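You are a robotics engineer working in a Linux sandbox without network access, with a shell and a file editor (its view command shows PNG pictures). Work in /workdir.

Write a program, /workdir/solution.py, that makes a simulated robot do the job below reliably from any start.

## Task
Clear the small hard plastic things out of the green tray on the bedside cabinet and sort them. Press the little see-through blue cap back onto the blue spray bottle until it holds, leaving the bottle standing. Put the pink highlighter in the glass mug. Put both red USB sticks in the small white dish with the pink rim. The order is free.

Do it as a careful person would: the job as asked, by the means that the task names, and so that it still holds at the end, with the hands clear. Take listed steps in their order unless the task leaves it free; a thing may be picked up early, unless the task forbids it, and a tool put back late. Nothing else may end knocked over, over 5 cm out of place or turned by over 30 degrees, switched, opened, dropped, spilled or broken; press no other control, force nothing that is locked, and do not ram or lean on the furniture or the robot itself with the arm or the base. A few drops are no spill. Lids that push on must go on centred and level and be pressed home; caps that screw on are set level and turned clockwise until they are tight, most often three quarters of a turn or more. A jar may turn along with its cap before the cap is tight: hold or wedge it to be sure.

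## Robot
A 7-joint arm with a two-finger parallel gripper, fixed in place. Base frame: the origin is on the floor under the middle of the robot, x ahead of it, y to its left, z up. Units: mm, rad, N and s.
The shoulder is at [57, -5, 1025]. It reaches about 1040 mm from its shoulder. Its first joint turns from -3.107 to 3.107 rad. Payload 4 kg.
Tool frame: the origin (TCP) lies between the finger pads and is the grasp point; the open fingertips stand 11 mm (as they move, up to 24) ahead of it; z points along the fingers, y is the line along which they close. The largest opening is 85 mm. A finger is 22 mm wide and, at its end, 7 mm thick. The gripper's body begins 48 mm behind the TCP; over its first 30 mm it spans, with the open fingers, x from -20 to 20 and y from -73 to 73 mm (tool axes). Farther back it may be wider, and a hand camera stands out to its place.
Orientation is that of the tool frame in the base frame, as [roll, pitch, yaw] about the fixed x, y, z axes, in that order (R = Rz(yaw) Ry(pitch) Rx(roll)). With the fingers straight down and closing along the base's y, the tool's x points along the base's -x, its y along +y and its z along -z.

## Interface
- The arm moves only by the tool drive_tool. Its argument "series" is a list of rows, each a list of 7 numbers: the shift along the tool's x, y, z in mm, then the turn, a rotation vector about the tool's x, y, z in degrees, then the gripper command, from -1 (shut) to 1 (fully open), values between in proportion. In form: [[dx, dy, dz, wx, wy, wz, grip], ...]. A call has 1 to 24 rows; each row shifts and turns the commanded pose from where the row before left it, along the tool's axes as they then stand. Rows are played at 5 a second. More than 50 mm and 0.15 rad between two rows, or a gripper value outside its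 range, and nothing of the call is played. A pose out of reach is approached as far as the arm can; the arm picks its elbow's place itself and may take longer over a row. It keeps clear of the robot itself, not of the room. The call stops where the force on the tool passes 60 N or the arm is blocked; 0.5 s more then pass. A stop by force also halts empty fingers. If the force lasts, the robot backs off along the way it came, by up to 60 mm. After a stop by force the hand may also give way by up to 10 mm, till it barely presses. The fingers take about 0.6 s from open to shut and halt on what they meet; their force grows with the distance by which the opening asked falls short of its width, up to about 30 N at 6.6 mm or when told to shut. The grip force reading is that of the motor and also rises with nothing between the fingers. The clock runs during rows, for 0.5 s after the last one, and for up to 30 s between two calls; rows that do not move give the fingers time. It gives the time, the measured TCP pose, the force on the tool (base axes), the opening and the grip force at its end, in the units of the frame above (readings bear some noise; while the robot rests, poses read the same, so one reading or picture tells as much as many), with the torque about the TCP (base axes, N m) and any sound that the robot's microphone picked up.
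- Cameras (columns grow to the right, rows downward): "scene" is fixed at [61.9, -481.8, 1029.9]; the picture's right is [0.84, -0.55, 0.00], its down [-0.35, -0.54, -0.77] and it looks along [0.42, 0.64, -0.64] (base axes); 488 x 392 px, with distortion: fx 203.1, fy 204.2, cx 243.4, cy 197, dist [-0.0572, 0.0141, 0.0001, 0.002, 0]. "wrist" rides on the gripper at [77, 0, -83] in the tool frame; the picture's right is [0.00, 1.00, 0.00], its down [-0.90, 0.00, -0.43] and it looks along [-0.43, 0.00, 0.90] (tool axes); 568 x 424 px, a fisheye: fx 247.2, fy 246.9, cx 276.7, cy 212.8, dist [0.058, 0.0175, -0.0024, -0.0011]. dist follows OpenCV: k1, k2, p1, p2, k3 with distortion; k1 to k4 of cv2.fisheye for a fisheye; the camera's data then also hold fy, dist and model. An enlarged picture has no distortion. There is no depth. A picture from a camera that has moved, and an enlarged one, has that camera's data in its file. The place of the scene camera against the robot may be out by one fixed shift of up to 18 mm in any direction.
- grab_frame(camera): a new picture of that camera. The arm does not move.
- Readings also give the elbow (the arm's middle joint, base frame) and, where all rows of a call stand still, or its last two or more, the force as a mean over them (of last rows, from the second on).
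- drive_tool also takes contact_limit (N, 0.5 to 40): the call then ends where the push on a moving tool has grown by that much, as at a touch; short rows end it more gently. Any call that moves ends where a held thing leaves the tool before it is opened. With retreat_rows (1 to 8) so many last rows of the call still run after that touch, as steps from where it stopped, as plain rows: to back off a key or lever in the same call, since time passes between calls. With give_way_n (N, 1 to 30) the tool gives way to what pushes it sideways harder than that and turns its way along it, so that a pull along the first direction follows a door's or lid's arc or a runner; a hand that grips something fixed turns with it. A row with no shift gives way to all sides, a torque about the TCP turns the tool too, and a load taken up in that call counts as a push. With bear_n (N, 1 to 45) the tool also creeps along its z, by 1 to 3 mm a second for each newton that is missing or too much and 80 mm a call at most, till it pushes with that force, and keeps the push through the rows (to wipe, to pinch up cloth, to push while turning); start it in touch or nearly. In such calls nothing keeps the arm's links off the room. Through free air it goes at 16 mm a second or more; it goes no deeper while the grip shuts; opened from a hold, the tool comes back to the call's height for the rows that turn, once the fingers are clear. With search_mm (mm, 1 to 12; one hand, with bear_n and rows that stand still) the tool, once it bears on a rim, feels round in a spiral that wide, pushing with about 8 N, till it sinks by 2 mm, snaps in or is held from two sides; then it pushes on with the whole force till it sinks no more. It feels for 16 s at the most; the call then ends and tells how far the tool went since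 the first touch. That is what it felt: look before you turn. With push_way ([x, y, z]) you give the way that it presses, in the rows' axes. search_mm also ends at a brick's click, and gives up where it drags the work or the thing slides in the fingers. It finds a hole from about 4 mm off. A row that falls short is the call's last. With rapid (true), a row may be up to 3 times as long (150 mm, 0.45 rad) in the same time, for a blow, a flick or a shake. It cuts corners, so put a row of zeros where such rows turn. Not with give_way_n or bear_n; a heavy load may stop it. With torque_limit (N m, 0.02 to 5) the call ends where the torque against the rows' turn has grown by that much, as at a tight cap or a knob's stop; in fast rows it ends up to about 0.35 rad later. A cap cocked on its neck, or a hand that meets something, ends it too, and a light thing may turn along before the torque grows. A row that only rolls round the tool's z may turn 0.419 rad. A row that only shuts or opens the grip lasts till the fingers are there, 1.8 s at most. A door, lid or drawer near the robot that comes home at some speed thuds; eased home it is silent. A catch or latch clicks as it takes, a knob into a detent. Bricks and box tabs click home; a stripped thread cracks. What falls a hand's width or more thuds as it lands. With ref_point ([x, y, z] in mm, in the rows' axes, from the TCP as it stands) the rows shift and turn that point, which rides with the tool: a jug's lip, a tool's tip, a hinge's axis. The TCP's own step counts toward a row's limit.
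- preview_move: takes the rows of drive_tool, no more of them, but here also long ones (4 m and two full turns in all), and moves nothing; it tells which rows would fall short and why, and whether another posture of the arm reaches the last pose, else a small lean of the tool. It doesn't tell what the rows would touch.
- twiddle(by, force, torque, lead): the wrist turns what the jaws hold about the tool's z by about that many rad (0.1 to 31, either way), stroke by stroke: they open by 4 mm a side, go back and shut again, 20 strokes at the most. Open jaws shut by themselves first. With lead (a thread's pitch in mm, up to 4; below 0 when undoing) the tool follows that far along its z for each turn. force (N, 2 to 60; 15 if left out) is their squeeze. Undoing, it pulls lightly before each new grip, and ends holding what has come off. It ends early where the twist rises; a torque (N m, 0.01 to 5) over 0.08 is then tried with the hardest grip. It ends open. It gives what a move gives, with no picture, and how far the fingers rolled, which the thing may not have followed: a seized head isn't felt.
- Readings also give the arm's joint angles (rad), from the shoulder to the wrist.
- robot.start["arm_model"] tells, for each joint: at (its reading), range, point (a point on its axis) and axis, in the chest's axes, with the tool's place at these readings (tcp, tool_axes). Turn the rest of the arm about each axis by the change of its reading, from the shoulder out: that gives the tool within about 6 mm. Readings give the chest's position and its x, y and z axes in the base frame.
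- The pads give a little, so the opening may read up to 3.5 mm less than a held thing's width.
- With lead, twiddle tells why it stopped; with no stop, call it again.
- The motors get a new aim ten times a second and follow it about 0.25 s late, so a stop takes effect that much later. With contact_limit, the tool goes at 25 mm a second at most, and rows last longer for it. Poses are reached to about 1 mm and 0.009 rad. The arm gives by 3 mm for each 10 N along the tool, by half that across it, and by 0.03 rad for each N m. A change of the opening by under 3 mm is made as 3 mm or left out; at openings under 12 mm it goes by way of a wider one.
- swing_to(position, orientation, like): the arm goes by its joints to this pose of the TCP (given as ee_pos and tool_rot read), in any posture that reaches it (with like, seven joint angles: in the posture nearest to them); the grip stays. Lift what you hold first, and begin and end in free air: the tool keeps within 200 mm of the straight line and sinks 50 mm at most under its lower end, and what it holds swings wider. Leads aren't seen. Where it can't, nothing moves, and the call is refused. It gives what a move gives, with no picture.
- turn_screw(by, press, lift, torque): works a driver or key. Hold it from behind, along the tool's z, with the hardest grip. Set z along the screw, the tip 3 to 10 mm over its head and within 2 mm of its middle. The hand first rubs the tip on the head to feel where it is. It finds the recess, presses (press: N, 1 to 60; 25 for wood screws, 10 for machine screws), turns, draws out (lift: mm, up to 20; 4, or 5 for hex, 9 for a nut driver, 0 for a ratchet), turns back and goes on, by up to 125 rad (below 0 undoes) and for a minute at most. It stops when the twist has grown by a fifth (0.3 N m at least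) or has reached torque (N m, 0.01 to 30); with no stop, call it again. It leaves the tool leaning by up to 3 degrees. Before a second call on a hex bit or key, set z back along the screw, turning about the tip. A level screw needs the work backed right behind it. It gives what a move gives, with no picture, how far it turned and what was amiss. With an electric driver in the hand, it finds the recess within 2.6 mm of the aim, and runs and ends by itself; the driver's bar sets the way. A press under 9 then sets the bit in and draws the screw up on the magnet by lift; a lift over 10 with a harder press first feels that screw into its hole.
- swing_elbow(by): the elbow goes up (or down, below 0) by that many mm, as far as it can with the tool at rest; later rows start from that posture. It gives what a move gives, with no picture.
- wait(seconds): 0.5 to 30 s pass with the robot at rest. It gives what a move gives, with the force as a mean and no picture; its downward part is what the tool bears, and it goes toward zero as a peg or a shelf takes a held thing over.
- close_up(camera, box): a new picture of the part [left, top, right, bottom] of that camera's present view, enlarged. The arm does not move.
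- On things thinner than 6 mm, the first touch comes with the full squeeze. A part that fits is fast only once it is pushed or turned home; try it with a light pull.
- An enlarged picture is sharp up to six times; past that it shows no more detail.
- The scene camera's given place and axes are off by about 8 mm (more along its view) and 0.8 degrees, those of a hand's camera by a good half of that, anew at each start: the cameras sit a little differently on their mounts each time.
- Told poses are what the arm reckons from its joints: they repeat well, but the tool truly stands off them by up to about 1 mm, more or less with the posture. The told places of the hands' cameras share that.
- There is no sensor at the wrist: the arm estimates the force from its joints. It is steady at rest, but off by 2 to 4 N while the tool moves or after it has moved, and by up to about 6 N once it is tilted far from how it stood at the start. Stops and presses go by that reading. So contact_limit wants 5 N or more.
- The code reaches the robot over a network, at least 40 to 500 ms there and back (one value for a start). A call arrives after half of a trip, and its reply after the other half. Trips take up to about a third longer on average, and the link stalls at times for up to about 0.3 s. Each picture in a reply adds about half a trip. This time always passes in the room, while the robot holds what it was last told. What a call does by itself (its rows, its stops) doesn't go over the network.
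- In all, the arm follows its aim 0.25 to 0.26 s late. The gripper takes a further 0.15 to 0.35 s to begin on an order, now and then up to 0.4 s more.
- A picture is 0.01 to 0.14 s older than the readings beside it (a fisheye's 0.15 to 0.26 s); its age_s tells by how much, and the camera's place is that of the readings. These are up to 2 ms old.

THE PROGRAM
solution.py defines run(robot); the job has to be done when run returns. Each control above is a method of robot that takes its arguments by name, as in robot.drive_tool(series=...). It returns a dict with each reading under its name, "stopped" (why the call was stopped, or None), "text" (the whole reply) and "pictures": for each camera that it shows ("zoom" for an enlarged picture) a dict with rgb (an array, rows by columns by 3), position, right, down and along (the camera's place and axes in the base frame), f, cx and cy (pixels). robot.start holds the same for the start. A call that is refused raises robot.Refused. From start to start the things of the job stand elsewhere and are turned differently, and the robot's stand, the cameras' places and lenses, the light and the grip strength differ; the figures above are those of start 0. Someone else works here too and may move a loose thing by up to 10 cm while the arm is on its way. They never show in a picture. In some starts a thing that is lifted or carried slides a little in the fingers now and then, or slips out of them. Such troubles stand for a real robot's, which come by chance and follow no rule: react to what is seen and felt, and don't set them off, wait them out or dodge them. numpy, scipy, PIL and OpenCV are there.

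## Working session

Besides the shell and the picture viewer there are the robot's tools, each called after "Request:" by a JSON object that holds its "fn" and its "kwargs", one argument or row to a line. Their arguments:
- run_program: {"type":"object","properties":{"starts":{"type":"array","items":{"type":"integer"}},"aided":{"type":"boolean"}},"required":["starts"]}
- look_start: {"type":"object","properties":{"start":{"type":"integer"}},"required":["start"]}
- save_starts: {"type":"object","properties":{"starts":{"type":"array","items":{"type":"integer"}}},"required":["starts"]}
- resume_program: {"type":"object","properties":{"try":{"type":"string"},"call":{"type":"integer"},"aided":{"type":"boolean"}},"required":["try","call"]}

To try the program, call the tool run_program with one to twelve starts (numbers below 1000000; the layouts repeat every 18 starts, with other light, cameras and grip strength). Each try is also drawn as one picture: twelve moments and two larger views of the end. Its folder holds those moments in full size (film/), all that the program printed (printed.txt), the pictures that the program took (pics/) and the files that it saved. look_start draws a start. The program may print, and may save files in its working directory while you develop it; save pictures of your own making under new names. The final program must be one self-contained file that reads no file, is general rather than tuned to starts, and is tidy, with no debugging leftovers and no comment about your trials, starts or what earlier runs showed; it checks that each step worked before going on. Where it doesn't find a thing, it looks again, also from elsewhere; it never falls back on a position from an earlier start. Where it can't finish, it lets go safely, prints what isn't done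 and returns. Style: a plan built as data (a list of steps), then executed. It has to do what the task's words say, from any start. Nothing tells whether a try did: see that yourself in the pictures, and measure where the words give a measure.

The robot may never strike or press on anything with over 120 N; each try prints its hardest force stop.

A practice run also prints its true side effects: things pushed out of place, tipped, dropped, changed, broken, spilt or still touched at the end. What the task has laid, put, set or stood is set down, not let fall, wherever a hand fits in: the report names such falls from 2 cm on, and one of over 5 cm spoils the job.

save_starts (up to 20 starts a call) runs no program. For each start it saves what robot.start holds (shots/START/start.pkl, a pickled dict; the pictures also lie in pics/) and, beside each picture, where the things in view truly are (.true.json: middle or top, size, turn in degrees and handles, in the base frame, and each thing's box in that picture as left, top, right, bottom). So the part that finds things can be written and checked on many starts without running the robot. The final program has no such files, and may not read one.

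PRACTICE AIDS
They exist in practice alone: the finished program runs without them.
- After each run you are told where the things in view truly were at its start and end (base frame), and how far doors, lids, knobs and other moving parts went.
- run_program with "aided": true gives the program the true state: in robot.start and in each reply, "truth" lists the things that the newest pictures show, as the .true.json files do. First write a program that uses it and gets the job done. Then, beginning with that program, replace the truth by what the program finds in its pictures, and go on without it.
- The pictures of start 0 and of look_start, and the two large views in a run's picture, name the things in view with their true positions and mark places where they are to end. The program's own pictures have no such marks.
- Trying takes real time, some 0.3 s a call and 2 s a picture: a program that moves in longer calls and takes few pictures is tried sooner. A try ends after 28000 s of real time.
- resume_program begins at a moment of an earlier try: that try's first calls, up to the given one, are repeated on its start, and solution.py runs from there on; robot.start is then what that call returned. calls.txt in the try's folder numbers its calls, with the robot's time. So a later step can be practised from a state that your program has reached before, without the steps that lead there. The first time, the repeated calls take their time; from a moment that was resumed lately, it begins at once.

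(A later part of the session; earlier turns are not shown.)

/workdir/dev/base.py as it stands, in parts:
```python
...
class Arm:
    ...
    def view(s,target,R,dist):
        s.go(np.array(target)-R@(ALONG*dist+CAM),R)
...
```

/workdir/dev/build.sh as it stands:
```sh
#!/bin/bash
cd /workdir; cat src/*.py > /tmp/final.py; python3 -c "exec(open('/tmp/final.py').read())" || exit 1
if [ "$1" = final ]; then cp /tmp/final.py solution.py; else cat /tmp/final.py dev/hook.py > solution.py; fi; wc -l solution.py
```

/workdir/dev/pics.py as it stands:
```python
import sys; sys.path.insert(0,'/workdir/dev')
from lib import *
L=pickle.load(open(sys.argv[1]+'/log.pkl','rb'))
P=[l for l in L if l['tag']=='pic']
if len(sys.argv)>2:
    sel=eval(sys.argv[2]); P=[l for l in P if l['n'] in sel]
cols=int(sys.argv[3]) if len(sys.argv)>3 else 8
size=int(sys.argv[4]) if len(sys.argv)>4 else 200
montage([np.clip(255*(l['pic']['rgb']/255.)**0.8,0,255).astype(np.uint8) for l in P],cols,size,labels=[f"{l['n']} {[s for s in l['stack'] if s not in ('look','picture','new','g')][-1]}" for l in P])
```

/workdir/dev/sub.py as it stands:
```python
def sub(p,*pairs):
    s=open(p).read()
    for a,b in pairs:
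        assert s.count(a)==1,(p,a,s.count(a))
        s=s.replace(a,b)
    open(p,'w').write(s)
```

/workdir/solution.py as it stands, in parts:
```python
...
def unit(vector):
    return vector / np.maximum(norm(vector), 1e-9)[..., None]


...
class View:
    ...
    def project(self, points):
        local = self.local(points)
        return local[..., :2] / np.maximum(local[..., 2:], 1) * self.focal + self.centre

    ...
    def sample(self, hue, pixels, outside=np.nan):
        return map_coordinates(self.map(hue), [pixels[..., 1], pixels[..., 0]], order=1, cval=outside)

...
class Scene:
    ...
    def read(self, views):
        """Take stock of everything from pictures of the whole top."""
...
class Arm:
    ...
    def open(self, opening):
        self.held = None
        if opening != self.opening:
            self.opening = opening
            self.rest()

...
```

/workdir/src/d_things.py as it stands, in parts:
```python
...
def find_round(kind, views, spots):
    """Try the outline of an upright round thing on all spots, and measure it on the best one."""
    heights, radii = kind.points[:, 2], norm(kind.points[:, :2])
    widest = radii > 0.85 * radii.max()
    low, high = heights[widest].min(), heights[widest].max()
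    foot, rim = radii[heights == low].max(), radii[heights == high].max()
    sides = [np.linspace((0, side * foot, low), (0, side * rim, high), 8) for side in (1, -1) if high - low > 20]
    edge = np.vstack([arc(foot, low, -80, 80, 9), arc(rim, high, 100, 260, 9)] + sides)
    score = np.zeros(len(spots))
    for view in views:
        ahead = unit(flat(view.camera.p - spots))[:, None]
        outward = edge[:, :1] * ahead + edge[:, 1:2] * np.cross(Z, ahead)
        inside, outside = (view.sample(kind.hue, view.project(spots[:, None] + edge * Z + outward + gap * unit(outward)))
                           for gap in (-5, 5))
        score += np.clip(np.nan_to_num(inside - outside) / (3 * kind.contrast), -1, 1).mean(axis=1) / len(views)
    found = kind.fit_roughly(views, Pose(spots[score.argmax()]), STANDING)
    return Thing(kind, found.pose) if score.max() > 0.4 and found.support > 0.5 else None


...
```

```bash
cd /workdir && bash dev/build.sh final && awk 'length>120 {print FILENAME": "FNR": "length}' src/*.py; python3 -m pyflakes solution.py 2>&1 | head; python3 - <<'E'
import ast,re
s=open('solution.py').read()
t=ast.parse(s)
names=set()
for n in ast.walk(t):
    if isinstance(n,(ast.FunctionDef,ast.ClassDef)): names.add(n.name)
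    if isinstance(n,ast.Name) and isinstance(n.ctx,ast.Store): names.add(n.id)
    if isinstance(n,ast.Attribute) and isinstance(n.ctx,ast.Store): names.add(n.attr)
    if isinstance(n,ast.arg): names.add(n.arg)
for n in sorted(names):
    if len(re.findall(r'\b'+re.escape(n)+r'\b',s))<2: print('once:',n)
E
grep -n "open(\|truth\|pickle" solution.py | grep -v "arm.open\|self.open\|def open"; ls runs | tail -5
```

```text
1300 solution.py
src/d_things.py: 167: 121
python3.13: No module named pyflakes
once: __add__
once: __matmul__
once: run
026_start37
026_start38
026_start39
026_start40
026_start41
```

```bash
cd /workdir && python3 - <<'E'
import sys; sys.path.insert(0,'dev')
from sub import sub
sub('src/d_things.py',("""        inside, outside = (view.sample(kind.hue, view.project(spots[:, None] + edge * Z + outward + gap * unit(outward)))
                           for gap in (-5, 5))
""","""        outline = spots[:, None] + edge * Z + outward
        inside, outside = (view.sample(kind.hue, view.project(outline + gap * unit(outward))) for gap in (-5, 5))
"""))
E
bash dev/build.sh final && awk 'length>120 {print FILENAME": "FNR": "length}' solution.py; tail -15 solution.py; cp solution.py dev/final_v1.py
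```

```text
1300 solution.py
                attempt(put, worker)
        attempt(Worker.survey, worker, ready)


def run(robot):
    worker = Worker(robot)
    try:
        worker.find_cabinet()
    except Setback as trouble:
        print(f"Nothing was done: {trouble}.")
        return
    for step in PLAN * ROUNDS:
        carry_out(step, worker)
    left = [step.goal for step in PLAN if not step.done(worker.scene)]
    print("Not achieved: " + "; ".join(left) + "." if left else "All done.")
```

Request:
{"fn": "run_program", "kwargs": {
  "starts": [100,101,102,103,104,105,106,107,108,109]
}}

```text
start 100: the program ran to its end; ended at 282 s after 152 calls; force stops 0; side effects: none; picture: runs/027_start100/film.png
truly, at the start (base frame, mm): blue spray bottle middle [639.0, 210.0, 555.0], turned 55.0 degrees; highlighter middle [626.0, -131.0, 484.0], turned -45.0 degrees; glass mug middle [685.0, 120.0, 516.0], turned 135.0 degrees; usb stick middle [622.0, -169.0, 480.0], turned -45.0 degrees; trinket dish middle [465.0, 14.0, 484.0], turned 32.0 degrees; usb stick middle [649.0, -114.0, 480.0], turned -45.0 degrees; bedside socket switch middle [444.0, 422.0, 1046.0], turned to 5.0 degrees (shut -5.0, open 5.0); lotion pump middle [602.0, 250.0, 613.0], slid to -0.0 (shut 0.0, open 6.0); blue spray button middle [639.0, 210.0, 650.0], slid to -0.0 (shut 0.0, open 5.0); lotion pump bottle middle [603.0, 250.0, 537.0], turned -115.0 degrees; bedside charger middle [558.0, 203.0, 485.0], turned -155.0 degrees; bedside wide usb plug middle [577.0, 162.0, 486.0], turned -155.0 degrees
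truly, at the end (base frame, mm): blue spray bottle middle [640.0, 209.0, 555.0], turned 55.0 degrees; highlighter middle [707.0, 118.0, 536.0], turned -136.0 degrees; glass mug middle [685.0, 119.0, 516.0], turned 135.0 degrees; usb stick middle [476.0, 23.0, 486.0], turned -45.0 degrees; trinket dish middle [464.0, 14.0, 484.0], turned 32.0 degrees; usb stick middle [450.0, 6.0, 488.0], turned -59.0 degrees; spray cap middle [640.0, 209.0, 649.0], turned -26.0 degrees; blue spray button middle [640.0, 209.0, 650.0], slid to -0.0 (shut 0.0, open 5.0); lotion pump middle [602.0, 250.0, 613.0], slid to -0.0 (shut 0.0, open 6.0); lotion pump bottle middle [603.0, 250.0, 537.0], turned -115.0 degrees; bedside charger middle [558.0, 203.0, 485.0], turned -155.0 degrees; bedside wide usb plug middle [577.0, 162.0, 486.0], turned -155.0 degrees; hair tie crimp middle [772.0, 31.0, 532.0], turned -44.0 degrees; bedside charging cable middle [647.0, 19.0, 474.0]; hair tie middle [786.0, 18.0, 532.0]; wipes lid middle [808.0, -1.0, 528.0], turned to -0.0 degrees (shut 0.0, open 150.0)
truly, parts that move: bedside socket switch turns from -5 (shut) to 5 (open) degrees: 5 at the start, 5 to 5 on the way, 5 at the end; lotion pump slides from 0 (shut) to 6 (open) mm: -0 at the start, -0 to -0 on the way, -0 at the end; blue spray button slides from 0 (shut) to 5 (open) mm: -0 at the start, -0 to -0 on the way, -0 at the end; clipper lever turns from 0 (shut) to 40 (open) degrees: -0 at the start, -0 to -0 on the way, -0 at the end; wipes lid turns from 0 (shut) to 150 (open) degrees: -0 at the start, -0 to -0 on the way, -0 at the end; upper inner bedside drawer slides from 0 (shut) to 226 (open) mm: 0 at the start, 0 to 0 on the way, 0 at the end
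All done.

start 101: the program ran to its end; ended at 294 s after 142 calls; force stops 0; side effects: none; picture: runs/027_start101/film.png
truly, at the start (base frame, mm): blue spray bottle middle [710.0, 280.0, 555.0], turned 55.0 degrees; highlighter middle [697.0, -60.0, 484.0], turned -45.0 degrees; glass mug middle [763.0, 211.0, 516.0], turned 45.0 degrees; usb stick middle [693.0, -99.0, 480.0], turned -45.0 degrees; trinket dish middle [544.0, 50.0, 484.0], turned 45.0 degrees; usb stick middle [720.0, -44.0, 480.0], turned -45.0 degrees; blue spray button middle [710.0, 280.0, 650.0], slid to -0.0 (shut 0.0, open 5.0); lotion pump middle [673.0, 321.0, 613.0], slid to -0.0 (shut 0.0, open 6.0); bedside charging cable middle [717.0, 90.0, 474.0]; small tray middle [714.0, -77.0, 484.0], turned -45.0 degrees; bedside wide usb plug middle [648.0, 233.0, 486.0], turned -155.0 degrees; bedside charger middle [628.0, 274.0, 485.0], turned -155.0 degrees; spray cap middle [753.0, -116.0, 489.0], turned -45.0 degrees; lotion pump bottle middle [674.0, 321.0, 537.0], turned -115.0 degrees; hair tie middle [857.0, 89.0, 532.0]; bedside phone plug middle [786.0, -26.0, 475.0], turned 45.0 degrees
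truly, at the end (base frame, mm): blue spray bottle middle [706.0, 277.0, 555.0], turned 54.0 degrees; highlighter middle [760.0, 209.0, 536.0], turned -135.0 degrees; glass mug middle [763.0, 211.0, 516.0], turned 45.0 degrees; usb stick middle [558.0, 58.0, 487.0], turned -60.0 degrees; trinket dish middle [545.0, 51.0, 484.0], turned 48.0 degrees; usb stick middle [537.0, 41.0, 484.0], turned -44.0 degrees; spray cap middle [706.0, 277.0, 649.0], turned -17.0 degrees; blue spray button middle [706.0, 277.0, 650.0], slid to -0.0 (shut 0.0, open 5.0); lotion pump middle [673.0, 321.0, 613.0], slid to -0.0 (shut 0.0, open 6.0); lotion pump bottle middle [674.0, 321.0, 537.0], turned -115.0 degrees; bedside charger middle [628.0, 274.0, 485.0], turned -155.0 degrees; bedside wide usb plug middle [648.0, 233.0, 486.0], turned -155.0 degrees; hair tie crimp middle [843.0, 102.0, 532.0], turned -44.0 degrees; bedside charging cable middle [717.0, 90.0, 474.0]; hair tie middle [857.0, 89.0, 532.0]; wipes lid middle [878.0, 70.0, 528.0], turned to -0.0 degrees (shut 0.0, open 150.0)
truly, parts that move: blue spray button slides from 0 (shut) to 5 (open) mm: -0 at the start, -0 to -0 on the way, -0 at the end; lotion pump slides from 0 (shut) to 6 (open) mm: -0 at the start, -0 to -0 on the way, -0 at the end; clipper lever turns from 0 (shut) to 40 (open) degrees: -0 at the start, -0 to -0 on the way, -0 at the end; wipes lid turns from 0 (shut) to 150 (open) degrees: -0 at the start, -0 to -0 on the way, -0 at the end; upper inner bedside drawer slides from 0 (shut) to 226 (open) mm: 0 at the start, 0 to 0 on the way, 0 at the end
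All done.

start 102: the program ran to its end; ended at 324 s after 157 calls; force stops 0; side effects: none; picture: runs/027_start102/film.png
truly, at the start (base frame, mm): blue spray bottle middle [639.0, 280.0, 555.0], turned 55.0 degrees; highlighter middle [626.0, -60.0, 484.0], turned -45.0 degrees; glass mug middle [692.0, 211.0, 516.0], turned 45.0 degrees; usb stick middle [622.0, -99.0, 480.0], turned -45.0 degrees; trinket dish middle [463.0, 98.0, 484.0], turned -55.0 degrees; usb stick middle [649.0, -44.0, 480.0], turned -45.0 degrees; spray cap middle [682.0, -116.0, 489.0], turned -45.0 degrees; small tray middle [643.0, -78.0, 484.0], turned -45.0 degrees
truly, at the end (base frame, mm): blue spray bottle middle [639.0, 280.0, 555.0], turned 55.0 degrees; highlighter middle [689.0, 208.0, 536.0], turned -134.0 degrees; glass mug middle [692.0, 211.0, 516.0], turned 45.0 degrees; usb stick middle [474.0, 108.0, 486.0], turned -44.0 degrees; trinket dish middle [463.0, 99.0, 484.0], turned -55.0 degrees; usb stick middle [449.0, 91.0, 488.0], turned -61.0 degrees; spray cap middle [639.0, 280.0, 649.0], turned -45.0 degrees; blue spray button middle [639.0, 280.0, 650.0], slid to -0.0 (shut 0.0, open 5.0); lotion pump middle [602.0, 321.0, 613.0], slid to -0.0 (shut 0.0, open 6.0); lotion pump bottle middle [603.0, 321.0, 537.0], turned -115.0 degrees; bedside charger middle [558.0, 274.0, 485.0], turned -155.0 degrees; bedside wide usb plug middle [577.0, 233.0, 486.0], turned -155.0 degrees; hair tie crimp middle [772.0, 102.0, 532.0], turned -44.0 degrees; bedside charging cable middle [647.0, 90.0, 474.0]; hair tie middle [786.0, 89.0, 532.0]; wipes lid middle [808.0, 70.0, 528.0], turned to -0.0 degrees (shut 0.0, open 150.0)
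truly, parts that move: blue spray button slides from 0 (shut) to 5 (open) mm: -0 at the start, -0 to -0 on the way, -0 at the end; lotion pump slides from 0 (shut) to 6 (open) mm: -0 at the start, -0 to -0 on the way, -0 at the end; clipper lever turns from 0 (shut) to 40 (open) degrees: -0 at the start, -0 to -0 on the way, -0 at the end; wipes lid turns from 0 (shut) to 150 (open) degrees: -0 at the start, -0 to -0 on the way, -0 at the end; upper inner bedside drawer slides from 0 (shut) to 226 (open) mm: 0 at the start, 0 to 0 on the way, 0 at the end
All done.

start 103: the program ran to its end; ended at 315 s after 171 calls; force stops 0; side effects: none; picture: runs/027_start103/film.png
truly, at the start (base frame, mm): blue spray bottle middle [675.0, 315.0, 555.0], turned 55.0 degrees; highlighter middle [661.0, -25.0, 484.0], turned -45.0 degrees; glass mug middle [727.0, 247.0, 516.0], turned 45.0 degrees; usb stick middle [658.0, -64.0, 480.0], turned -45.0 degrees; trinket dish middle [501.0, 135.0, 484.0], turned 141.0 degrees; usb stick middle [684.0, -8.0, 480.0], turned -45.0 degrees; spray cap middle [718.0, -81.0, 489.0], turned -45.0 degrees; small tray middle [679.0, -42.0, 484.0], turned -45.0 degrees
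truly, at the end (base frame, mm): blue spray bottle middle [675.0, 316.0, 555.0], turned 55.0 degrees; highlighter middle [725.0, 244.0, 536.0], turned -133.0 degrees; glass mug middle [727.0, 247.0, 516.0], turned 45.0 degrees; usb stick middle [510.0, 144.0, 484.0], turned -40.0 degrees; trinket dish middle [501.0, 136.0, 484.0], turned 142.0 degrees; usb stick middle [491.0, 123.0, 487.0], turned -46.0 degrees; spray cap middle [675.0, 316.0, 649.0], turned -30.0 degrees; blue spray button middle [675.0, 316.0, 650.0], slid to -0.0 (shut 0.0, open 5.0); lotion pump middle [638.0, 356.0, 613.0], slid to -0.0 (shut 0.0, open 6.0); lotion pump bottle middle [639.0, 356.0, 537.0], turned -115.0 degrees; bedside charger middle [593.0, 309.0, 485.0], turned -155.0 degrees; bedside wide usb plug middle [612.0, 268.0, 486.0], turned -155.0 degrees; hair tie crimp middle [808.0, 137.0, 532.0], turned -44.0 degrees; bedside charging cable middle [682.0, 125.0, 474.0]; hair tie middle [822.0, 124.0, 532.0]; wipes lid middle [843.0, 105.0, 528.0], turned to -0.0 degrees (shut 0.0, open 150.0)
truly, parts that move: blue spray button slides from 0 (shut) to 5 (open) mm: -0 at the start, -0 to -0 on the way, -0 at the end; lotion pump slides from 0 (shut) to 6 (open) mm: -0 at the start, -0 to -0 on the way, -0 at the end; clipper lever turns from 0 (shut) to 40 (open) degrees: -0 at the start, -0 to -0 on the way, -0 at the end; wipes lid turns from 0 (shut) to 150 (open) degrees: -0 at the start, -0 to -0 on the way, -0 at the end; upper inner bedside drawer slides from 0 (shut) to 226 (open) mm: 0 at the start, 0 to 0 on the way, 0 at the end
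Setback: the USB stick is no longer where it was.
All done.

start 104: the program ran to its end; ended at 271 s after 151 calls; force stops 0; side effects: none; picture: runs/027_start104/film.png
truly, at the start (base frame, mm): blue spray bottle middle [674.0, 316.0, 555.0], turned 55.0 degrees; highlighter middle [661.0, -24.0, 484.0], turned -45.0 degrees; glass mug middle [727.0, 247.0, 516.0], turned 45.0 degrees; usb stick middle [658.0, -63.0, 480.0], turned -45.0 degrees; trinket dish middle [490.0, 156.0, 484.0], turned -37.0 degrees; usb stick middle [684.0, -8.0, 480.0], turned -45.0 degrees; lotion pump middle [638.0, 356.0, 613.0], slid to -0.0 (shut 0.0, open 6.0); bedside wide usb plug middle [612.0, 268.0, 486.0], turned -155.0 degrees; bedside charging cable middle [682.0, 126.0, 474.0]; bedside charger middle [593.0, 310.0, 485.0], turned -155.0 degrees; lotion pump bottle middle [638.0, 356.0, 537.0], turned -115.0 degrees; small tray middle [679.0, -42.0, 484.0], turned -45.0 degrees; hair tie middle [822.0, 124.0, 532.0]; clipper lever middle [772.0, 87.0, 480.0], turned to -0.0 degrees (shut 0.0, open 40.0); nail clipper middle [772.0, 87.0, 476.0], turned -42.0 degrees; bedside phone plug middle [751.0, 9.0, 475.0], turned 45.0 degrees
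truly, at the end (base frame, mm): blue spray bottle middle [675.0, 316.0, 555.0], turned 55.0 degrees; highlighter middle [724.0, 244.0, 536.0], turned -134.0 degrees; glass mug middle [727.0, 247.0, 516.0], turned 45.0 degrees; usb stick middle [483.0, 147.0, 484.0], turned -40.0 degrees; trinket dish middle [489.0, 157.0, 484.0], turned -36.0 degrees; usb stick middle [498.0, 165.0, 484.0], turned -42.0 degrees; spray cap middle [675.0, 316.0, 649.0], turned -15.0 degrees; blue spray button middle [675.0, 316.0, 650.0], slid to -0.0 (shut 0.0, open 5.0); lotion pump middle [638.0, 356.0, 613.0], slid to -0.0 (shut 0.0, open 6.0); lotion pump bottle middle [638.0, 356.0, 537.0], turned -115.0 degrees; bedside charger middle [593.0, 310.0, 485.0], turned -155.0 degrees; bedside wide usb plug middle [612.0, 268.0, 486.0], turned -155.0 degrees; hair tie crimp middle [808.0, 137.0, 532.0], turned -44.0 degrees; bedside charging cable middle [682.0, 126.0, 474.0]; hair tie middle [822.0, 124.0, 532.0]; wipes lid middle [843.0, 105.0, 528.0], turned to -0.0 degrees (shut 0.0, open 150.0)
truly, parts that move: lotion pump slides from 0 (shut) to 6 (open) mm: -0 at the start, -0 to -0 on the way, -0 at the end; clipper lever turns from 0 (shut) to 40 (open) degrees: -0 at the start, -0 to -0 on the way, -0 at the end; blue spray button slides from 0 (shut) to 5 (open) mm: -0 at the start, -0 to -0 on the way, -0 at the end; wipes lid turns from 0 (shut) to 150 (open) degrees: -0 at the start, -0 to -0 on the way, -0 at the end; upper inner bedside drawer slides from 0 (shut) to 226 (open) mm: 0 at the start, 0 to 0 on the way, 0 at the end
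All done.

start 105: the program ran to its end; ended at 297 s after 155 calls; force stops 0; side effects: none; picture: runs/027_start105/film.png
truly, at the start (base frame, mm): blue spray bottle middle [639.0, 280.0, 555.0], turned 55.0 degrees; highlighter middle [626.0, -60.0, 484.0], turned -45.0 degrees; glass mug middle [692.0, 211.0, 516.0], turned 45.0 degrees; usb stick middle [622.0, -99.0, 480.0], turned -45.0 degrees; trinket dish middle [490.0, 87.0, 484.0], turned -55.0 degrees; usb stick middle [649.0, -44.0, 480.0], turned -45.0 degrees
truly, at the end (base frame, mm): blue spray bottle middle [639.0, 280.0, 555.0], turned 55.0 degrees; highlighter middle [689.0, 208.0, 536.0], turned -135.0 degrees; glass mug middle [692.0, 211.0, 516.0], turned 45.0 degrees; usb stick middle [499.0, 96.0, 484.0], turned -48.0 degrees; trinket dish middle [490.0, 88.0, 484.0], turned -55.0 degrees; usb stick middle [480.0, 75.0, 487.0], turned -48.0 degrees; spray cap middle [639.0, 280.0, 649.0], turned -16.0 degrees; blue spray button middle [639.0, 280.0, 650.0], slid to -0.0 (shut 0.0, open 5.0); lotion pump middle [602.0, 321.0, 613.0], slid to -0.0 (shut 0.0, open 6.0); lotion pump bottle middle [603.0, 321.0, 537.0], turned -115.0 degrees; bedside charger middle [558.0, 274.0, 485.0], turned -155.0 degrees; bedside wide usb plug middle [577.0, 233.0, 486.0], turned -155.0 degrees; hair tie crimp middle [772.0, 102.0, 532.0], turned -44.0 degrees; bedside charging cable middle [647.0, 90.0, 474.0]; hair tie middle [786.0, 89.0, 532.0]; wipes lid middle [808.0, 70.0, 528.0], turned to -0.0 degrees (shut 0.0, open 150.0)
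truly, parts that move: blue spray button slides from 0 (shut) to 5 (open) mm: -0 at the start, -0 to -0 on the way, -0 at the end; lotion pump slides from 0 (shut) to 6 (open) mm: -0 at the start, -0 to -0 on the way, -0 at the end; clipper lever turns from 0 (shut) to 40 (open) degrees: -0 at the start, -0 to -0 on the way, -0 at the end; wipes lid turns from 0 (shut) to 150 (open) degrees: -0 at the start, -0 to -0 on the way, -0 at the end; upper inner bedside drawer slides from 0 (shut) to 226 (open) mm: 0 at the start, 0 to 0 on the way, 0 at the end
All done.

start 106: the program ran to its end; ended at 294 s after 155 calls; force stops 0; side effects: none; picture: runs/027_start106/film.png
truly, at the start (base frame, mm): blue spray bottle middle [639.0, 280.0, 555.0], turned 55.0 degrees; highlighter middle [626.0, -60.0, 484.0], turned -45.0 degrees; glass mug middle [692.0, 211.0, 516.0], turned 45.0 degrees; usb stick middle [622.0, -99.0, 480.0], turned -45.0 degrees; trinket dish middle [483.0, 60.0, 484.0], turned -171.0 degrees; usb stick middle [649.0, -44.0, 480.0], turned -45.0 degrees; blue spray button middle [639.0, 280.0, 650.0], slid to -0.0 (shut 0.0, open 5.0); lotion pump middle [602.0, 321.0, 613.0], slid to -0.0 (shut 0.0, open 6.0); lotion pump bottle middle [603.0, 320.0, 537.0], turned -115.0 degrees; bedside wide usb plug middle [577.0, 233.0, 486.0], turned -155.0 degrees; hair tie middle [786.0, 88.0, 532.0]; bedside charging cable middle [647.0, 90.0, 474.0]; bedside charger middle [558.0, 274.0, 485.0], turned -155.0 degrees; wipes lid middle [808.0, 69.0, 528.0], turned to -0.0 degrees (shut 0.0, open 150.0); clipper lever middle [736.0, 51.0, 480.0], turned to -0.0 degrees (shut 0.0, open 40.0); nail clipper middle [737.0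, 51.0, 476.0], turned -42.0 degrees
truly, at the end (base frame, mm): blue spray bottle middle [639.0, 280.0, 555.0], turned 55.0 degrees; highlighter middle [689.0, 208.0, 536.0], turned -136.0 degrees; glass mug middle [692.0, 211.0, 516.0], turned 45.0 degrees; usb stick middle [471.0, 45.0, 487.0], turned -45.0 degrees; trinket dish middle [482.0, 60.0, 484.0], turned -174.0 degrees; usb stick middle [490.0, 67.0, 484.0], turned -52.0 degrees; spray cap middle [639.0, 280.0, 649.0], turned -17.0 degrees; blue spray button middle [639.0, 280.0, 650.0], slid to -0.0 (shut 0.0, open 5.0); lotion pump middle [602.0, 321.0, 613.0], slid to -0.0 (shut 0.0, open 6.0); lotion pump bottle middle [603.0, 320.0, 537.0], turned -115.0 degrees; bedside charger middle [558.0, 274.0, 485.0], turned -155.0 degrees; bedside wide usb plug middle [577.0, 233.0, 486.0], turned -155.0 degrees; hair tie crimp middle [772.0, 102.0, 532.0], turned -44.0 degrees; bedside charging cable middle [647.0, 90.0, 474.0]; hair tie middle [786.0, 88.0, 532.0]; wipes lid middle [808.0, 69.0, 528.0], turned to -0.0 degrees (shut 0.0, open 150.0)
truly, parts that move: blue spray button slides from 0 (shut) to 5 (open) mm: -0 at the start, -0 to -0 on the way, -0 at the end; lotion pump slides from 0 (shut) to 6 (open) mm: -0 at the start, -0 to -0 on the way, -0 at the end; wipes lid turns from 0 (shut) to 150 (open) degrees: -0 at the start, -0 to -0 on the way, -0 at the end; clipper lever turns from 0 (shut) to 40 (open) degrees: -0 at the start, -0 to -0 on the way, -0 at the end; upper inner bedside drawer slides from 0 (shut) to 226 (open) mm: 0 at the start, 0 to 0 on the way, 0 at the end
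All done.

start 107: the program ran to its end; ended at 326 s after 170 calls; force stops 0; side effects: none; picture: runs/027_start107/film.png
truly, at the start (base frame, mm): blue spray bottle middle [674.0, 245.0, 555.0], turned 55.0 degrees; highlighter middle [661.0, -95.0, 484.0], turned -45.0 degrees; glass mug middle [735.0, 168.0, 516.0], turned -44.0 degrees; usb stick middle [658.0, -134.0, 480.0], turned -45.0 degrees; trinket dish middle [472.0, 94.0, 484.0], turned -7.0 degrees; usb stick middle [685.0, -79.0, 480.0], turned -45.0 degrees; bedside socket switch middle [479.0, 458.0, 1046.0], turned to 5.0 degrees (shut -5.0, open 5.0); blue spray button middle [674.0, 245.0, 650.0], slid to -0.0 (shut 0.0, open 5.0); lotion pump middle [638.0, 286.0, 613.0], slid to -0.0 (shut 0.0, open 6.0); lotion pump bottle middle [638.0, 285.0, 537.0], turned -115.0 degrees; bedside charger middle [593.0, 239.0, 485.0], turned -155.0 degrees; bedside wide usb plug middle [612.0, 198.0, 486.0], turned -155.0 degrees
truly, at the end (base frame, mm): blue spray bottle middle [675.0, 245.0, 555.0], turned 55.0 degrees; highlighter middle [734.0, 188.0, 536.0], turned -140.0 degrees; glass mug middle [735.0, 168.0, 516.0], turned -44.0 degrees; usb stick middle [480.0, 101.0, 484.0], turned -45.0 degrees; trinket dish middle [472.0, 94.0, 484.0], turned -6.0 degrees; usb stick middle [461.0, 82.0, 487.0], turned -48.0 degrees; spray cap middle [675.0, 245.0, 649.0], turned -30.0 degrees; blue spray button middle [675.0, 245.0, 650.0], slid to -0.0 (shut 0.0, open 5.0); lotion pump middle [638.0, 286.0, 613.0], slid to -0.0 (shut 0.0, open 6.0); lotion pump bottle middle [638.0, 285.0, 537.0], turned -115.0 degrees; bedside charger middle [593.0, 239.0, 485.0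], turned -155.0 degrees; bedside wide usb plug middle [612.0, 198.0, 486.0], turned -155.0 degrees; hair tie crimp middle [808.0, 67.0, 532.0], turned -44.0 degrees; bedside charging cable middle [682.0, 55.0, 474.0]; hair tie middle [822.0, 53.0, 532.0]; wipes lid middle [843.0, 34.0, 528.0], turned to -0.0 degrees (shut 0.0, open 150.0)
truly, parts that move: bedside socket switch turns from -5 (shut) to 5 (open) degrees: 5 at the start, 5 to 5 on the way, 5 at the end; blue spray button slides from 0 (shut) to 5 (open) mm: -0 at the start, -0 to -0 on the way, -0 at the end; lotion pump slides from 0 (shut) to 6 (open) mm: -0 at the start, -0 to -0 on the way, -0 at the end; clipper lever turns from 0 (shut) to 40 (open) degrees: -0 at the start, -0 to -0 on the way, -0 at the end; wipes lid turns from 0 (shut) to 150 (open) degrees: -0 at the start, -0 to -0 on the way, -0 at the end; upper inner bedside drawer slides from 0 (shut) to 226 (open) mm: 0 at the start, 0 to 0 on the way, 0 at the end
Setback: the USB stick is no longer where it was.
All done.

start 108: the program ran to its end; ended at 245 s after 151 calls; force stops 0; side effects: none; picture: runs/027_start108/film.png
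truly, at the start (base frame, mm): blue spray bottle middle [745.0, 245.0, 555.0], turned 55.0 degrees; highlighter middle [732.0, -95.0, 484.0], turned -45.0 degrees; glass mug middle [798.0, 176.0, 516.0], turned 45.0 degrees; usb stick middle [728.0, -134.0, 480.0], turned -45.0 degrees; trinket dish middle [536.0, 99.0, 484.0], turned -11.0 degrees; usb stick middle [755.0, -79.0, 480.0], turned -45.0 degrees; lotion pump middle [708.0, 286.0, 613.0], slid to -0.0 (shut 0.0, open 6.0); blue spray button middle [745.0, 245.0, 650.0], slid to -0.0 (shut 0.0, open 5.0); bedside socket switch middle [550.0, 458.0, 1046.0], turned to 5.0 degrees (shut -5.0, open 5.0); lotion pump bottle middle [709.0, 285.0, 537.0], turned -115.0 degrees; bedside charger middle [664.0, 239.0, 485.0], turned -155.0 degrees; bedside wide usb plug middle [683.0, 198.0, 486.0], turned -155.0 degrees
truly, at the end (base frame, mm): blue spray bottle middle [745.0, 245.0, 555.0], turned 55.0 degrees; highlighter middle [795.0, 173.0, 536.0], turned -135.0 degrees; glass mug middle [798.0, 176.0, 516.0], turned 45.0 degrees; usb stick middle [546.0, 106.0, 484.0], turned -63.0 degrees; trinket dish middle [535.0, 101.0, 484.0], turned -11.0 degrees; usb stick middle [526.0, 92.0, 484.0], turned -48.0 degrees; spray cap middle [745.0, 245.0, 649.0], turned -24.0 degrees; blue spray button middle [745.0, 245.0, 650.0], slid to -0.0 (shut 0.0, open 5.0); lotion pump middle [708.0, 286.0, 613.0], slid to -0.0 (shut 0.0, open 6.0); lotion pump bottle middle [709.0, 285.0, 537.0], turned -115.0 degrees; bedside charger middle [664.0, 239.0, 485.0], turned -155.0 degrees; bedside wide usb plug middle [683.0, 198.0, 486.0], turned -155.0 degrees; hair tie crimp middle [878.0, 67.0, 532.0], turned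 -44.0 degrees; bedside charging cable middle [753.0, 55.0, 474.0]; hair tie middle [893.0, 53.0, 532.0]; wipes lid middle [914.0, 34.0, 528.0], turned to -0.0 degrees (shut 0.0, open 150.0)
truly, parts that move: lotion pump slides from 0 (shut) to 6 (open) mm: -0 at the start, -0 to -0 on the way, -0 at the end; blue spray button slides from 0 (shut) to 5 (open) mm: -0 at the start, -0 to -0 on the way, -0 at the end; bedside socket switch turns from -5 (shut) to 5 (open) degrees: 5 at the start, 5 to 5 on the way, 5 at the end; clipper lever turns from 0 (shut) to 40 (open) degrees: -0 at the start, -0 to -0 on the way, -0 at the end; wipes lid turns from 0 (shut) to 150 (open) degrees: -0 at the start, -0 to -0 on the way, -0 at the end; upper inner bedside drawer slides from 0 (shut) to 226 (open) mm: 0 at the start, 0 to 0 on the way, 0 at the end
All done.

start 109: the program ran to its end; ended at 582 s after 313 calls; force stops 0; side effects: none; picture: runs/027_start109/film.png
truly, at the start (base frame, mm): blue spray bottle middle [710.0, 210.0, 555.0], turned 55.0 degrees; highlighter middle [697.0, -131.0, 484.0], turned -45.0 degrees; glass mug middle [763.0, 141.0, 516.0], turned 45.0 degrees; usb stick middle [693.0, -169.0, 480.0], turned -45.0 degrees; trinket dish middle [529.0, -10.0, 484.0], turned -138.0 degrees; usb stick middle [720.0, -114.0, 480.0], turned -45.0 degrees; bedside socket switch middle [515.0, 422.0, 1046.0], turned to 5.0 degrees (shut -5.0, open 5.0); lotion pump middle [673.0, 250.0, 613.0], slid to -0.0 (shut 0.0, open 6.0); blue spray button middle [710.0, 210.0, 650.0], slid to -0.0 (shut 0.0, open 5.0); lotion pump bottle middle [674.0, 250.0, 537.0], turned -115.0 degrees; bedside charger middle [629.0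, 203.0, 485.0], turned -155.0 degrees
truly, at the end (base frame, mm): blue spray bottle middle [710.0, 210.0, 555.0], turned 55.0 degrees; highlighter middle [758.0, 139.0, 536.0], turned -128.0 degrees; glass mug middle [763.0, 141.0, 516.0], turned 45.0 degrees; usb stick middle [538.0, -2.0, 484.0], turned -47.0 degrees; trinket dish middle [528.0, -9.0, 484.0], turned -139.0 degrees; usb stick middle [518.0, -20.0, 487.0], turned -46.0 degrees; spray cap middle [710.0, 210.0, 649.0], turned -30.0 degrees; blue spray button middle [710.0, 210.0, 650.0], slid to -0.0 (shut 0.0, open 5.0); hair tie middle [857.0, 18.0, 532.0]; wipes lid middle [878.0, -1.0, 528.0], turned to -0.0 degrees (shut 0.0, open 150.0); clipper lever middle [807.0, -19.0, 480.0], turned to -0.0 degrees (shut 0.0, open 40.0); bedside charging cable middle [717.0, 19.0, 474.0]; nail clipper middle [808.0, -19.0, 476.0], turned -42.0 degrees; bedside phone plug middle [786.0, -97.0, 475.0], turned 45.0 degrees; wet wipes pack middle [879.0, 0.0, 499.0], turned -43.0 degrees; small tray middle [715.0, -148.0, 484.0], turned -45.0 degrees
truly, parts that move: bedside socket switch turns from -5 (shut) to 5 (open) degrees: 5 at the start, 5 to 5 on the way, 5 at the end; lotion pump slides from 0 (shut) to 6 (open) mm: -0 at the start, -0 to -0 on the way, -0 at the end; blue spray button slides from 0 (shut) to 5 (open) mm: -0 at the start, -0 to -0 on the way, -0 at the end; clipper lever turns from 0 (shut) to 40 (open) degrees: -0 at the start, -0 to -0 on the way, -0 at the end; wipes lid turns from 0 (shut) to 150 (open) degrees: -0 at the start, -0 to -0 on the way, -0 at the end; upper inner bedside drawer slides from 0 (shut) to 226 (open) mm: 0 at the start, 0 to 0 on the way, 0 at the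 end
Setback: the fingers met something above the USB stick.
The USB stick lies too tight to be grasped and is slid aside.
Setback: the fingers met something above the USB stick.
The USB stick lies too tight to be grasped and is slid aside.
Setback: the fingers met something above the USB stick.
The USB stick lies too tight to be grasped and is slid aside.
Setback: the USB stick is no longer where it was.
The USB stick lies too tight to be grasped and is slid aside.
All done.
```

View /workdir/runs/027_start109/film.png

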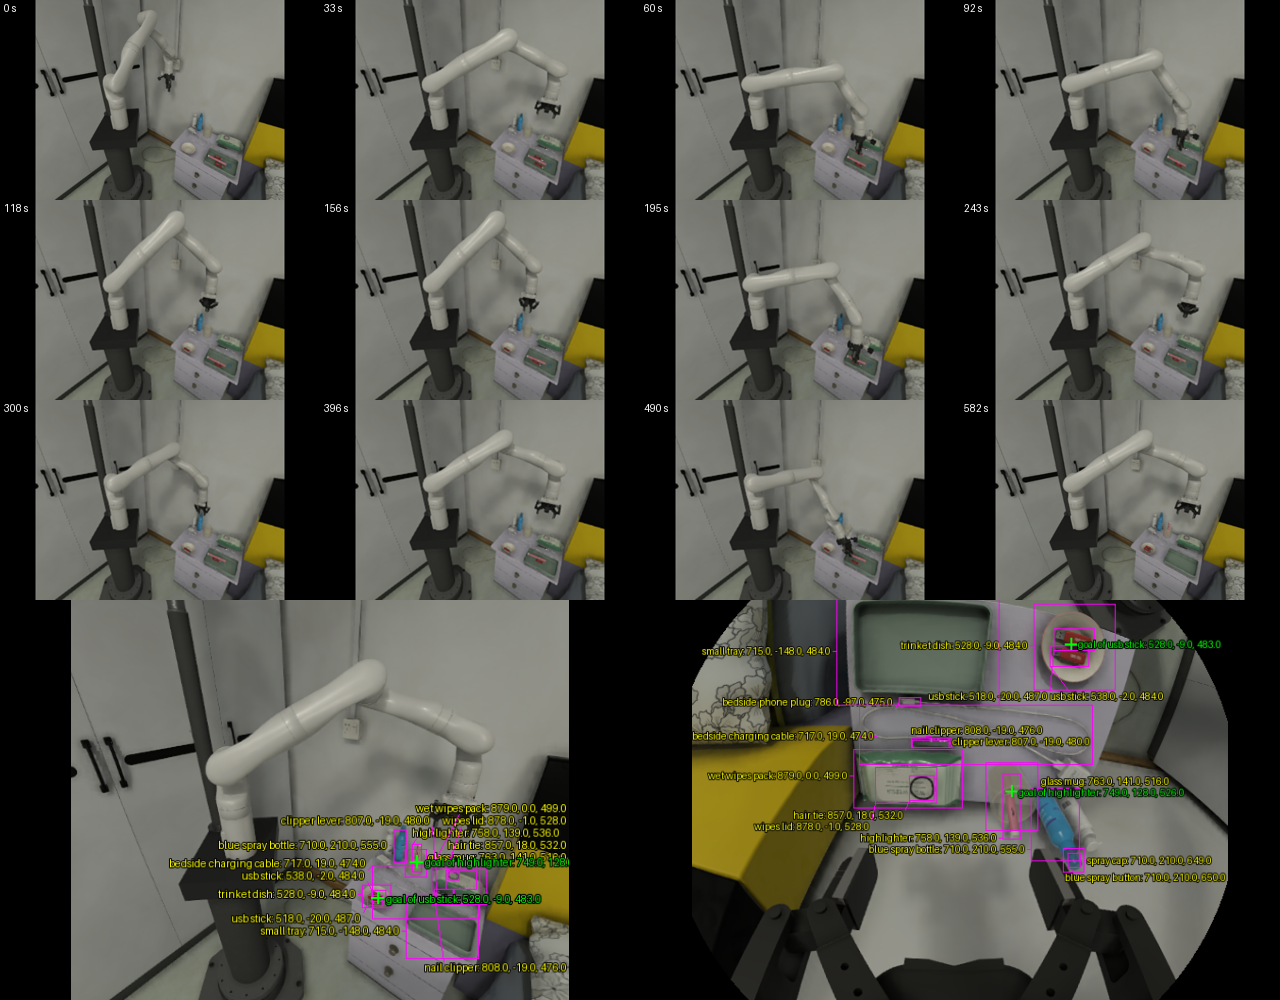

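```bash
cd /workdir && ls runs/027_start109/pics | grep png | tr '\n' ' '; echo; cut -c1-170 runs/027_start109/calls.txt | sed -n 45,260p
```

```text
000_scene.png 000_wrist.png 005_zoom.png 007_zoom.png 010_zoom.png 012_zoom.png 015_zoom.png 017_zoom.png 019_zoom.png 022_zoom.png 024_zoom.png 027_zoom.png 032_zoom.png 034_zoom.png 037_zoom.png 042_zoom.png 044_zoom.png 047_zoom.png 048_zoom.png 051_zoom.png 059_zoom.png 062_zoom.png 067_zoom.png 069_zoom.png 073_zoom.png 081_zoom.png 083_zoom.png 089_zoom.png 091_zoom.png 093_zoom.png 103_zoom.png 105_zoom.png 116_zoom.png 119_zoom.png 123_zoom.png 125_zoom.png 127_zoom.png 135_zoom.png 137_zoom.png 142_zoom.png 144_zoom.png 146_zoom.png 156_zoom.png 158_zoom.png 161_zoom.png 164_zoom.png 166_zoom.png 170_zoom.png 174_zoom.png 176_zoom.png 177_zoom.png 182_zoom.png 200_zoom.png 202_zoom.png 204_zoom.png 206_zoom.png 209_zoom.png 211_zoom.png 213_zoom.png 215_zoom.png 220_zoom.png 222_zoom.png 224_zoom.png 231_zoom.png 233_zoom.png 237_zoom.png 239_zoom.png 243_zoom.png 252_zoom.png 254_zoom.png 258_zoom.png 260_zoom.png 263_zoom.png 269_zoom.png 271_zoom.png 275_zoom.png 278_zoom.png 280_zoom.png 289_zoom.png 291_zoom.png 293_zoom.png 295_zoom.png 299_zoom.png 301_zoom.png 303_zoom.png 308_zoom.png 311_zoom.png 313_zoom.png 314_zoom.png 318_zoom.png 324_zoom.png 326_zoom.png 331_zoom.png 333_zoom.png 335_zoom.png 340_zoom.png 342_zoom.png 344_zoom.png 345_zoom.png 348_zoom.png 356_zoom.png 358_zoom.png 
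45 77.9 s drive_tool
46 79.3 s drive_tool
47 81.3 s drive_tool
48 81.4 s close_up
49 83.9 s drive_tool
50 83.9 s close_up
51 86.9 s drive_tool
52 92.3 s drive_tool
53 93.7 s drive_tool
54 93.8 s close_up
55 95.7 s drive_tool
56 95.8 s close_up
57 97.4 s drive_tool
58 98.8 s drive_tool
59 98.9 s close_up
60 100.9 s drive_tool
61 102.7 s drive_tool
62 104.9 s drive_tool
63 110.1 s drive_tool
64 111.9 s drive_tool
65 112.0 s close_up
66 114.3 s drive_tool
67 114.4 s close_up
68 117.7 s drive_tool
69 123.1 s drive_tool
70 126.3 s drive_tool
71 126.4 s close_up
72 128.3 s drive_tool
73 128.4 s close_up
74 130.2 s drive_tool
75 130.3 s close_up
76 134.1 s drive_tool
77 135.4 s drive_tool
78 138.2 s drive_tool
79 140.0 s drive_tool
80 145.5 s drive_tool
81 148.7 s drive_tool
82 150.4 s drive_tool
83 150.5 s close_up
84 153.0 s drive_tool
85 153.1 s close_up
86 155.9 s drive_tool
87 161.4 s drive_tool
88 166.8 s drive_tool
89 169.7 s drive_tool
90 173.9 s drive_tool
91 174.7 s drive_tool
92 176.1 s drive_tool
93 176.2 s close_up
94 178.1 s drive_tool
95 179.3 s drive_tool
96 179.4 s close_up
97 185.4 s drive_tool
98 189.2 s drive_tool
99 189.2 s close_up
100 191.1 s drive_tool
101 191.2 s close_up
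102 193.4 s drive_tool
103 193.5 s close_up
104 195.3 s drive_tool
105 197.1 s drive_tool
106 199.3 s drive_tool
107 204.5 s drive_tool
108 206.1 s drive_tool
109 206.2 s close_up
110 208.7 s drive_tool
111 208.7 s close_up
112 211.8 s drive_tool
113 217.3 s drive_tool
114 220.5 s drive_tool
115 220.6 s close_up
116 222.4 s drive_tool
117 222.5 s close_up
118 224.6 s drive_tool
119 224.7 s close_up
120 228.4 s drive_tool
121 229.7 s drive_tool
122 232.5 s drive_tool
123 234.3 s drive_tool
124 239.8 s drive_tool
125 242.9 s drive_tool
126 244.7 s drive_tool
127 244.8 s close_up
128 247.1 s drive_tool
129 247.2 s close_up
130 249.6 s drive_tool
131 254.0 s drive_tool
132 254.1 s close_up
133 256.0 s drive_tool
134 256.1 s close_up
135 258.6 s drive_tool
136 258.7 s close_up
137 261.0 s drive_tool
138 262.9 s drive_tool
139 264.7 s drive_tool
140 264.8 s close_up
141 270.3 s drive_tool
142 271.5 s drive_tool
143 271.6 s close_up
144 273.7 s drive_tool
145 273.8 s close_up
146 274.7 s close_up
147 276.0 s drive_tool
148 277.2 s drive_tool
149 278.4 s drive_tool
150 279.6 s drive_tool
151 279.7 s close_up
152 284.6 s drive_tool
153 285.8 s drive_tool
154 287.0 s drive_tool
155 288.2 s drive_tool
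156 289.4 s drive_tool
157 291.0 s drive_tool
158 292.6 s drive_tool
159 294.1 s drive_tool
160 295.7 s drive_tool
161 297.3 s drive_tool
162 299.1 s drive_tool
163 300.5 s drive_tool
164 301.9 s drive_tool
165 304.9 s drive_tool
166 306.7 s drive_tool
167 306.8 s close_up
168 309.3 s drive_tool
169 309.3 s close_up
170 314.1 s drive_tool
171 314.2 s close_up
172 316.0 s drive_tool
173 316.1 s close_up
174 320.2 s drive_tool
175 320.3 s close_up
176 322.6 s drive_tool
177 322.6 s close_up
178 326.1 s drive_tool
179 326.2 s close_up
180 329.3 s drive_tool
181 329.4 s close_up
182 332.2 s drive_tool
183 337.6 s drive_tool
184 339.0 s drive_tool
185 339.1 s close_up
186 340.9 s drive_tool
187 341.0 s close_up
188 343.2 s drive_tool
189 343.3 s close_up
190 345.2 s drive_tool
191 347.1 s drive_tool
192 349.3 s drive_tool
193 354.5 s drive_tool
194 356.1 s drive_tool
195 356.2 s close_up
196 358.5 s drive_tool
197 358.6 s close_up
198 362.0 s drive_tool
199 367.4 s drive_tool
200 370.6 s drive_tool
201 370.7 s close_up
202 372.6 s drive_tool
203 372.6 s close_up
204 374.8 s drive_tool
205 376.0 s drive_tool
206 376.1 s close_up
207 379.8 s drive_tool
208 381.2 s drive_tool
209 383.8 s drive_tool
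210 385.6 s drive_tool
211 391.0 s drive_tool
212 394.2 s drive_tool
213 395.9 s drive_tool
214 396.0 s close_up
215 398.3 s drive_tool
216 398.4 s close_up
217 401.8 s drive_tool
218 407.4 s drive_tool
219 408.8 s drive_tool
220 408.8 s close_up
221 410.7 s drive_tool
222 410.8 s close_up
223 412.8 s drive_tool
224 414.0 s drive_tool
225 414.1 s close_up
226 416.0 s drive_tool
227 418.2 s drive_tool
228 423.6 s drive_tool
229 425.4 s drive_tool
230 425.4 s close_up
231 427.7 s drive_tool
232 427.8 s close_up
233 431.2 s drive_tool
234 436.6 s drive_tool
235 439.8 s drive_tool
236 439.9 s close_up
237 441.8 s drive_tool
238 441.8 s close_up
239 445.1 s drive_tool
240 445.2 s close_up
241 448.9 s drive_tool
242 450.3 s drive_tool
243 452.9 s drive_tool
244 454.7 s drive_tool
245 460.1 s drive_tool
246 463.3 s drive_tool
247 465.1 s drive_tool
248 465.2 s close_up
249 467.5 s drive_tool
250 467.6 s close_up
251 470.6 s drive_tool
252 470.7 s close_up
253 473.1 s drive_tool
254 473.2 s close_up
255 476.2 s drive_tool
256 481.6 s drive_tool
257 483.4 s drive_tool
258 483.5 s close_up
259 485.4 s drive_tool
260 485.4 s close_up
```

```bash
cd /workdir && python3 dev/pics.py runs/027_start109 "[19,22,24,27,32,34,37,59,62,67,69,73,89,91,93,116,119,123,125,127]" 5 320
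```

```text
Traceback (most recent call last):
  File "/workdir/dev/pics.py", line 3, in <module>
    L=pickle.load(open(sys.argv[1]+'/log.pkl','rb'))
                  ~~~~^^^^^^^^^^^^^^^^^^^^^^^^^^^^^
FileNotFoundError: [Errno 2] No such file or directory: 'runs/027_start109/log.pkl'
```

View /tmp/a.png

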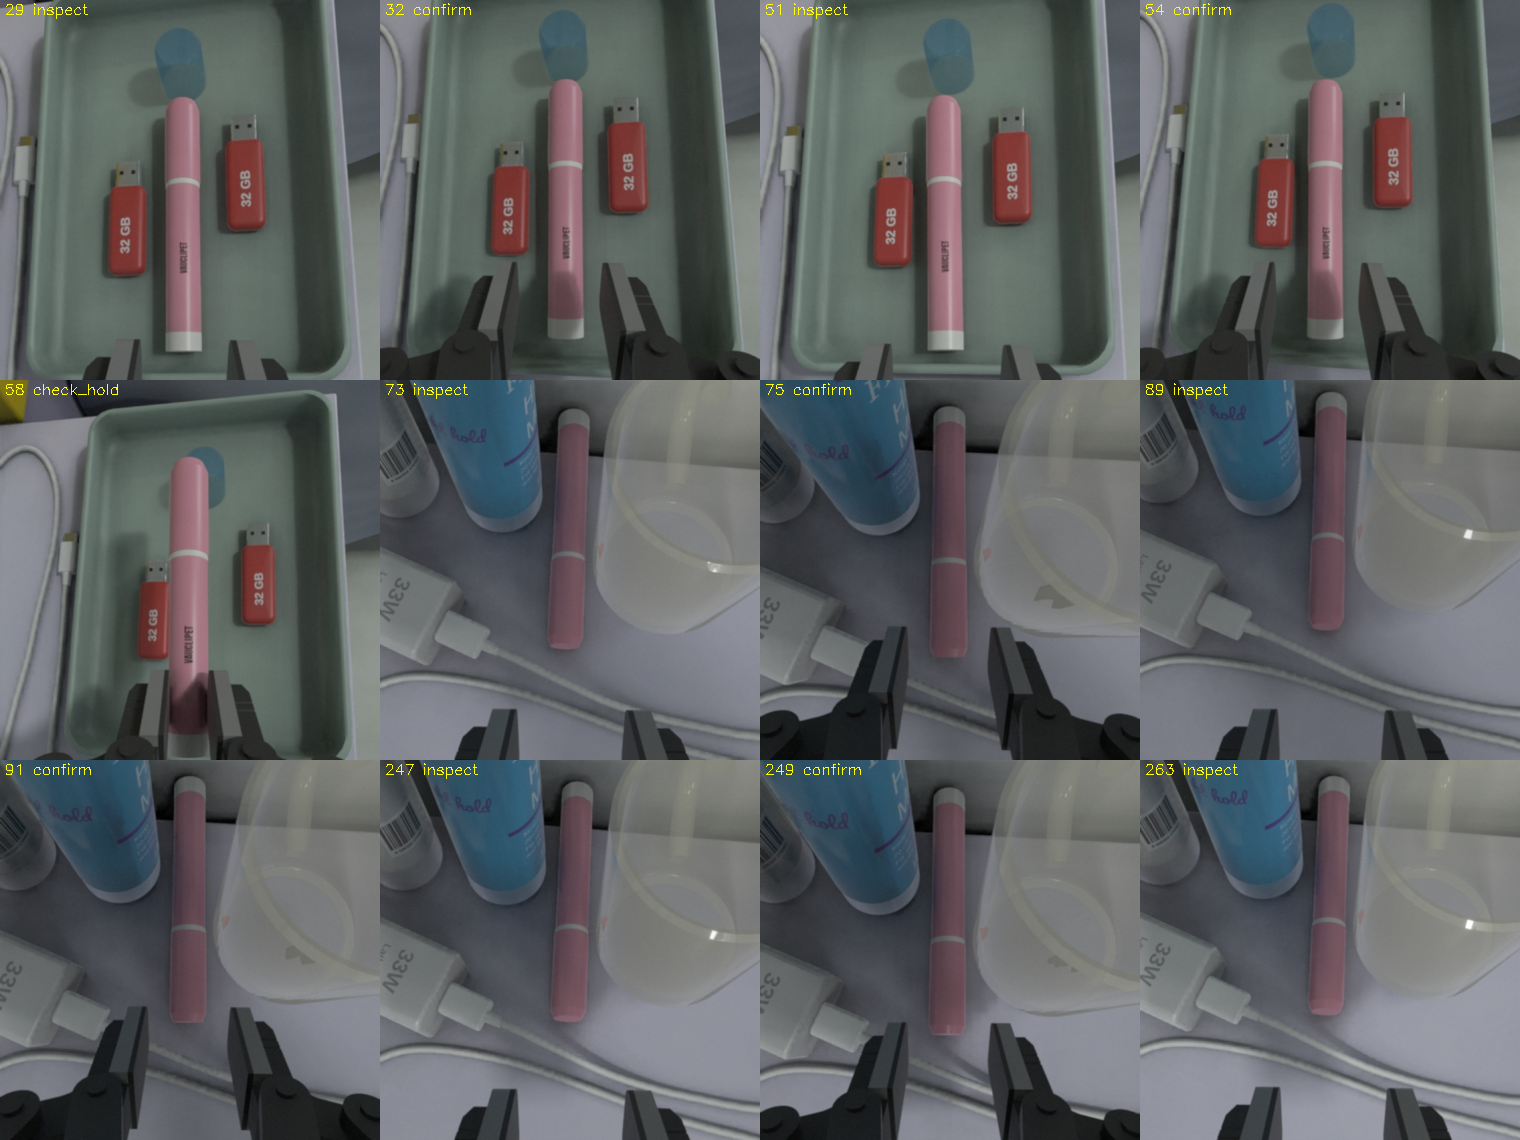

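```bash
cd /workdir && cat > dev/mont.py <<'E'
import sys,cv2,numpy as np,glob
d=sys.argv[1]; ns=eval(sys.argv[2]); cols=int(sys.argv[3]); size=int(sys.argv[4]); out=sys.argv[5]
ims=[]
for n in ns:
    im=cv2.resize(cv2.imread(f'{d}/pics/{n:03d}_zoom.png'),(size,size),interpolation=cv2.INTER_AREA)
    cv2.putText(im,str(n),(4,16),0,0.55,(0,255,255),1); ims.append(im)
while len(ims)%cols: ims.append(ims[0]*0)
cv2.imwrite(out,np.vstack([np.hstack(ims[i:i+cols]) for i in range(0,len(ims),cols)]))
E
python3 dev/mont.py runs/027_start109 "[19,22,24,27,32,34,37,59,62,67,69,73,89,91,93,116,119,123,125,127]" 5 320 /tmp/m109.png
```

```text
(no output)
```

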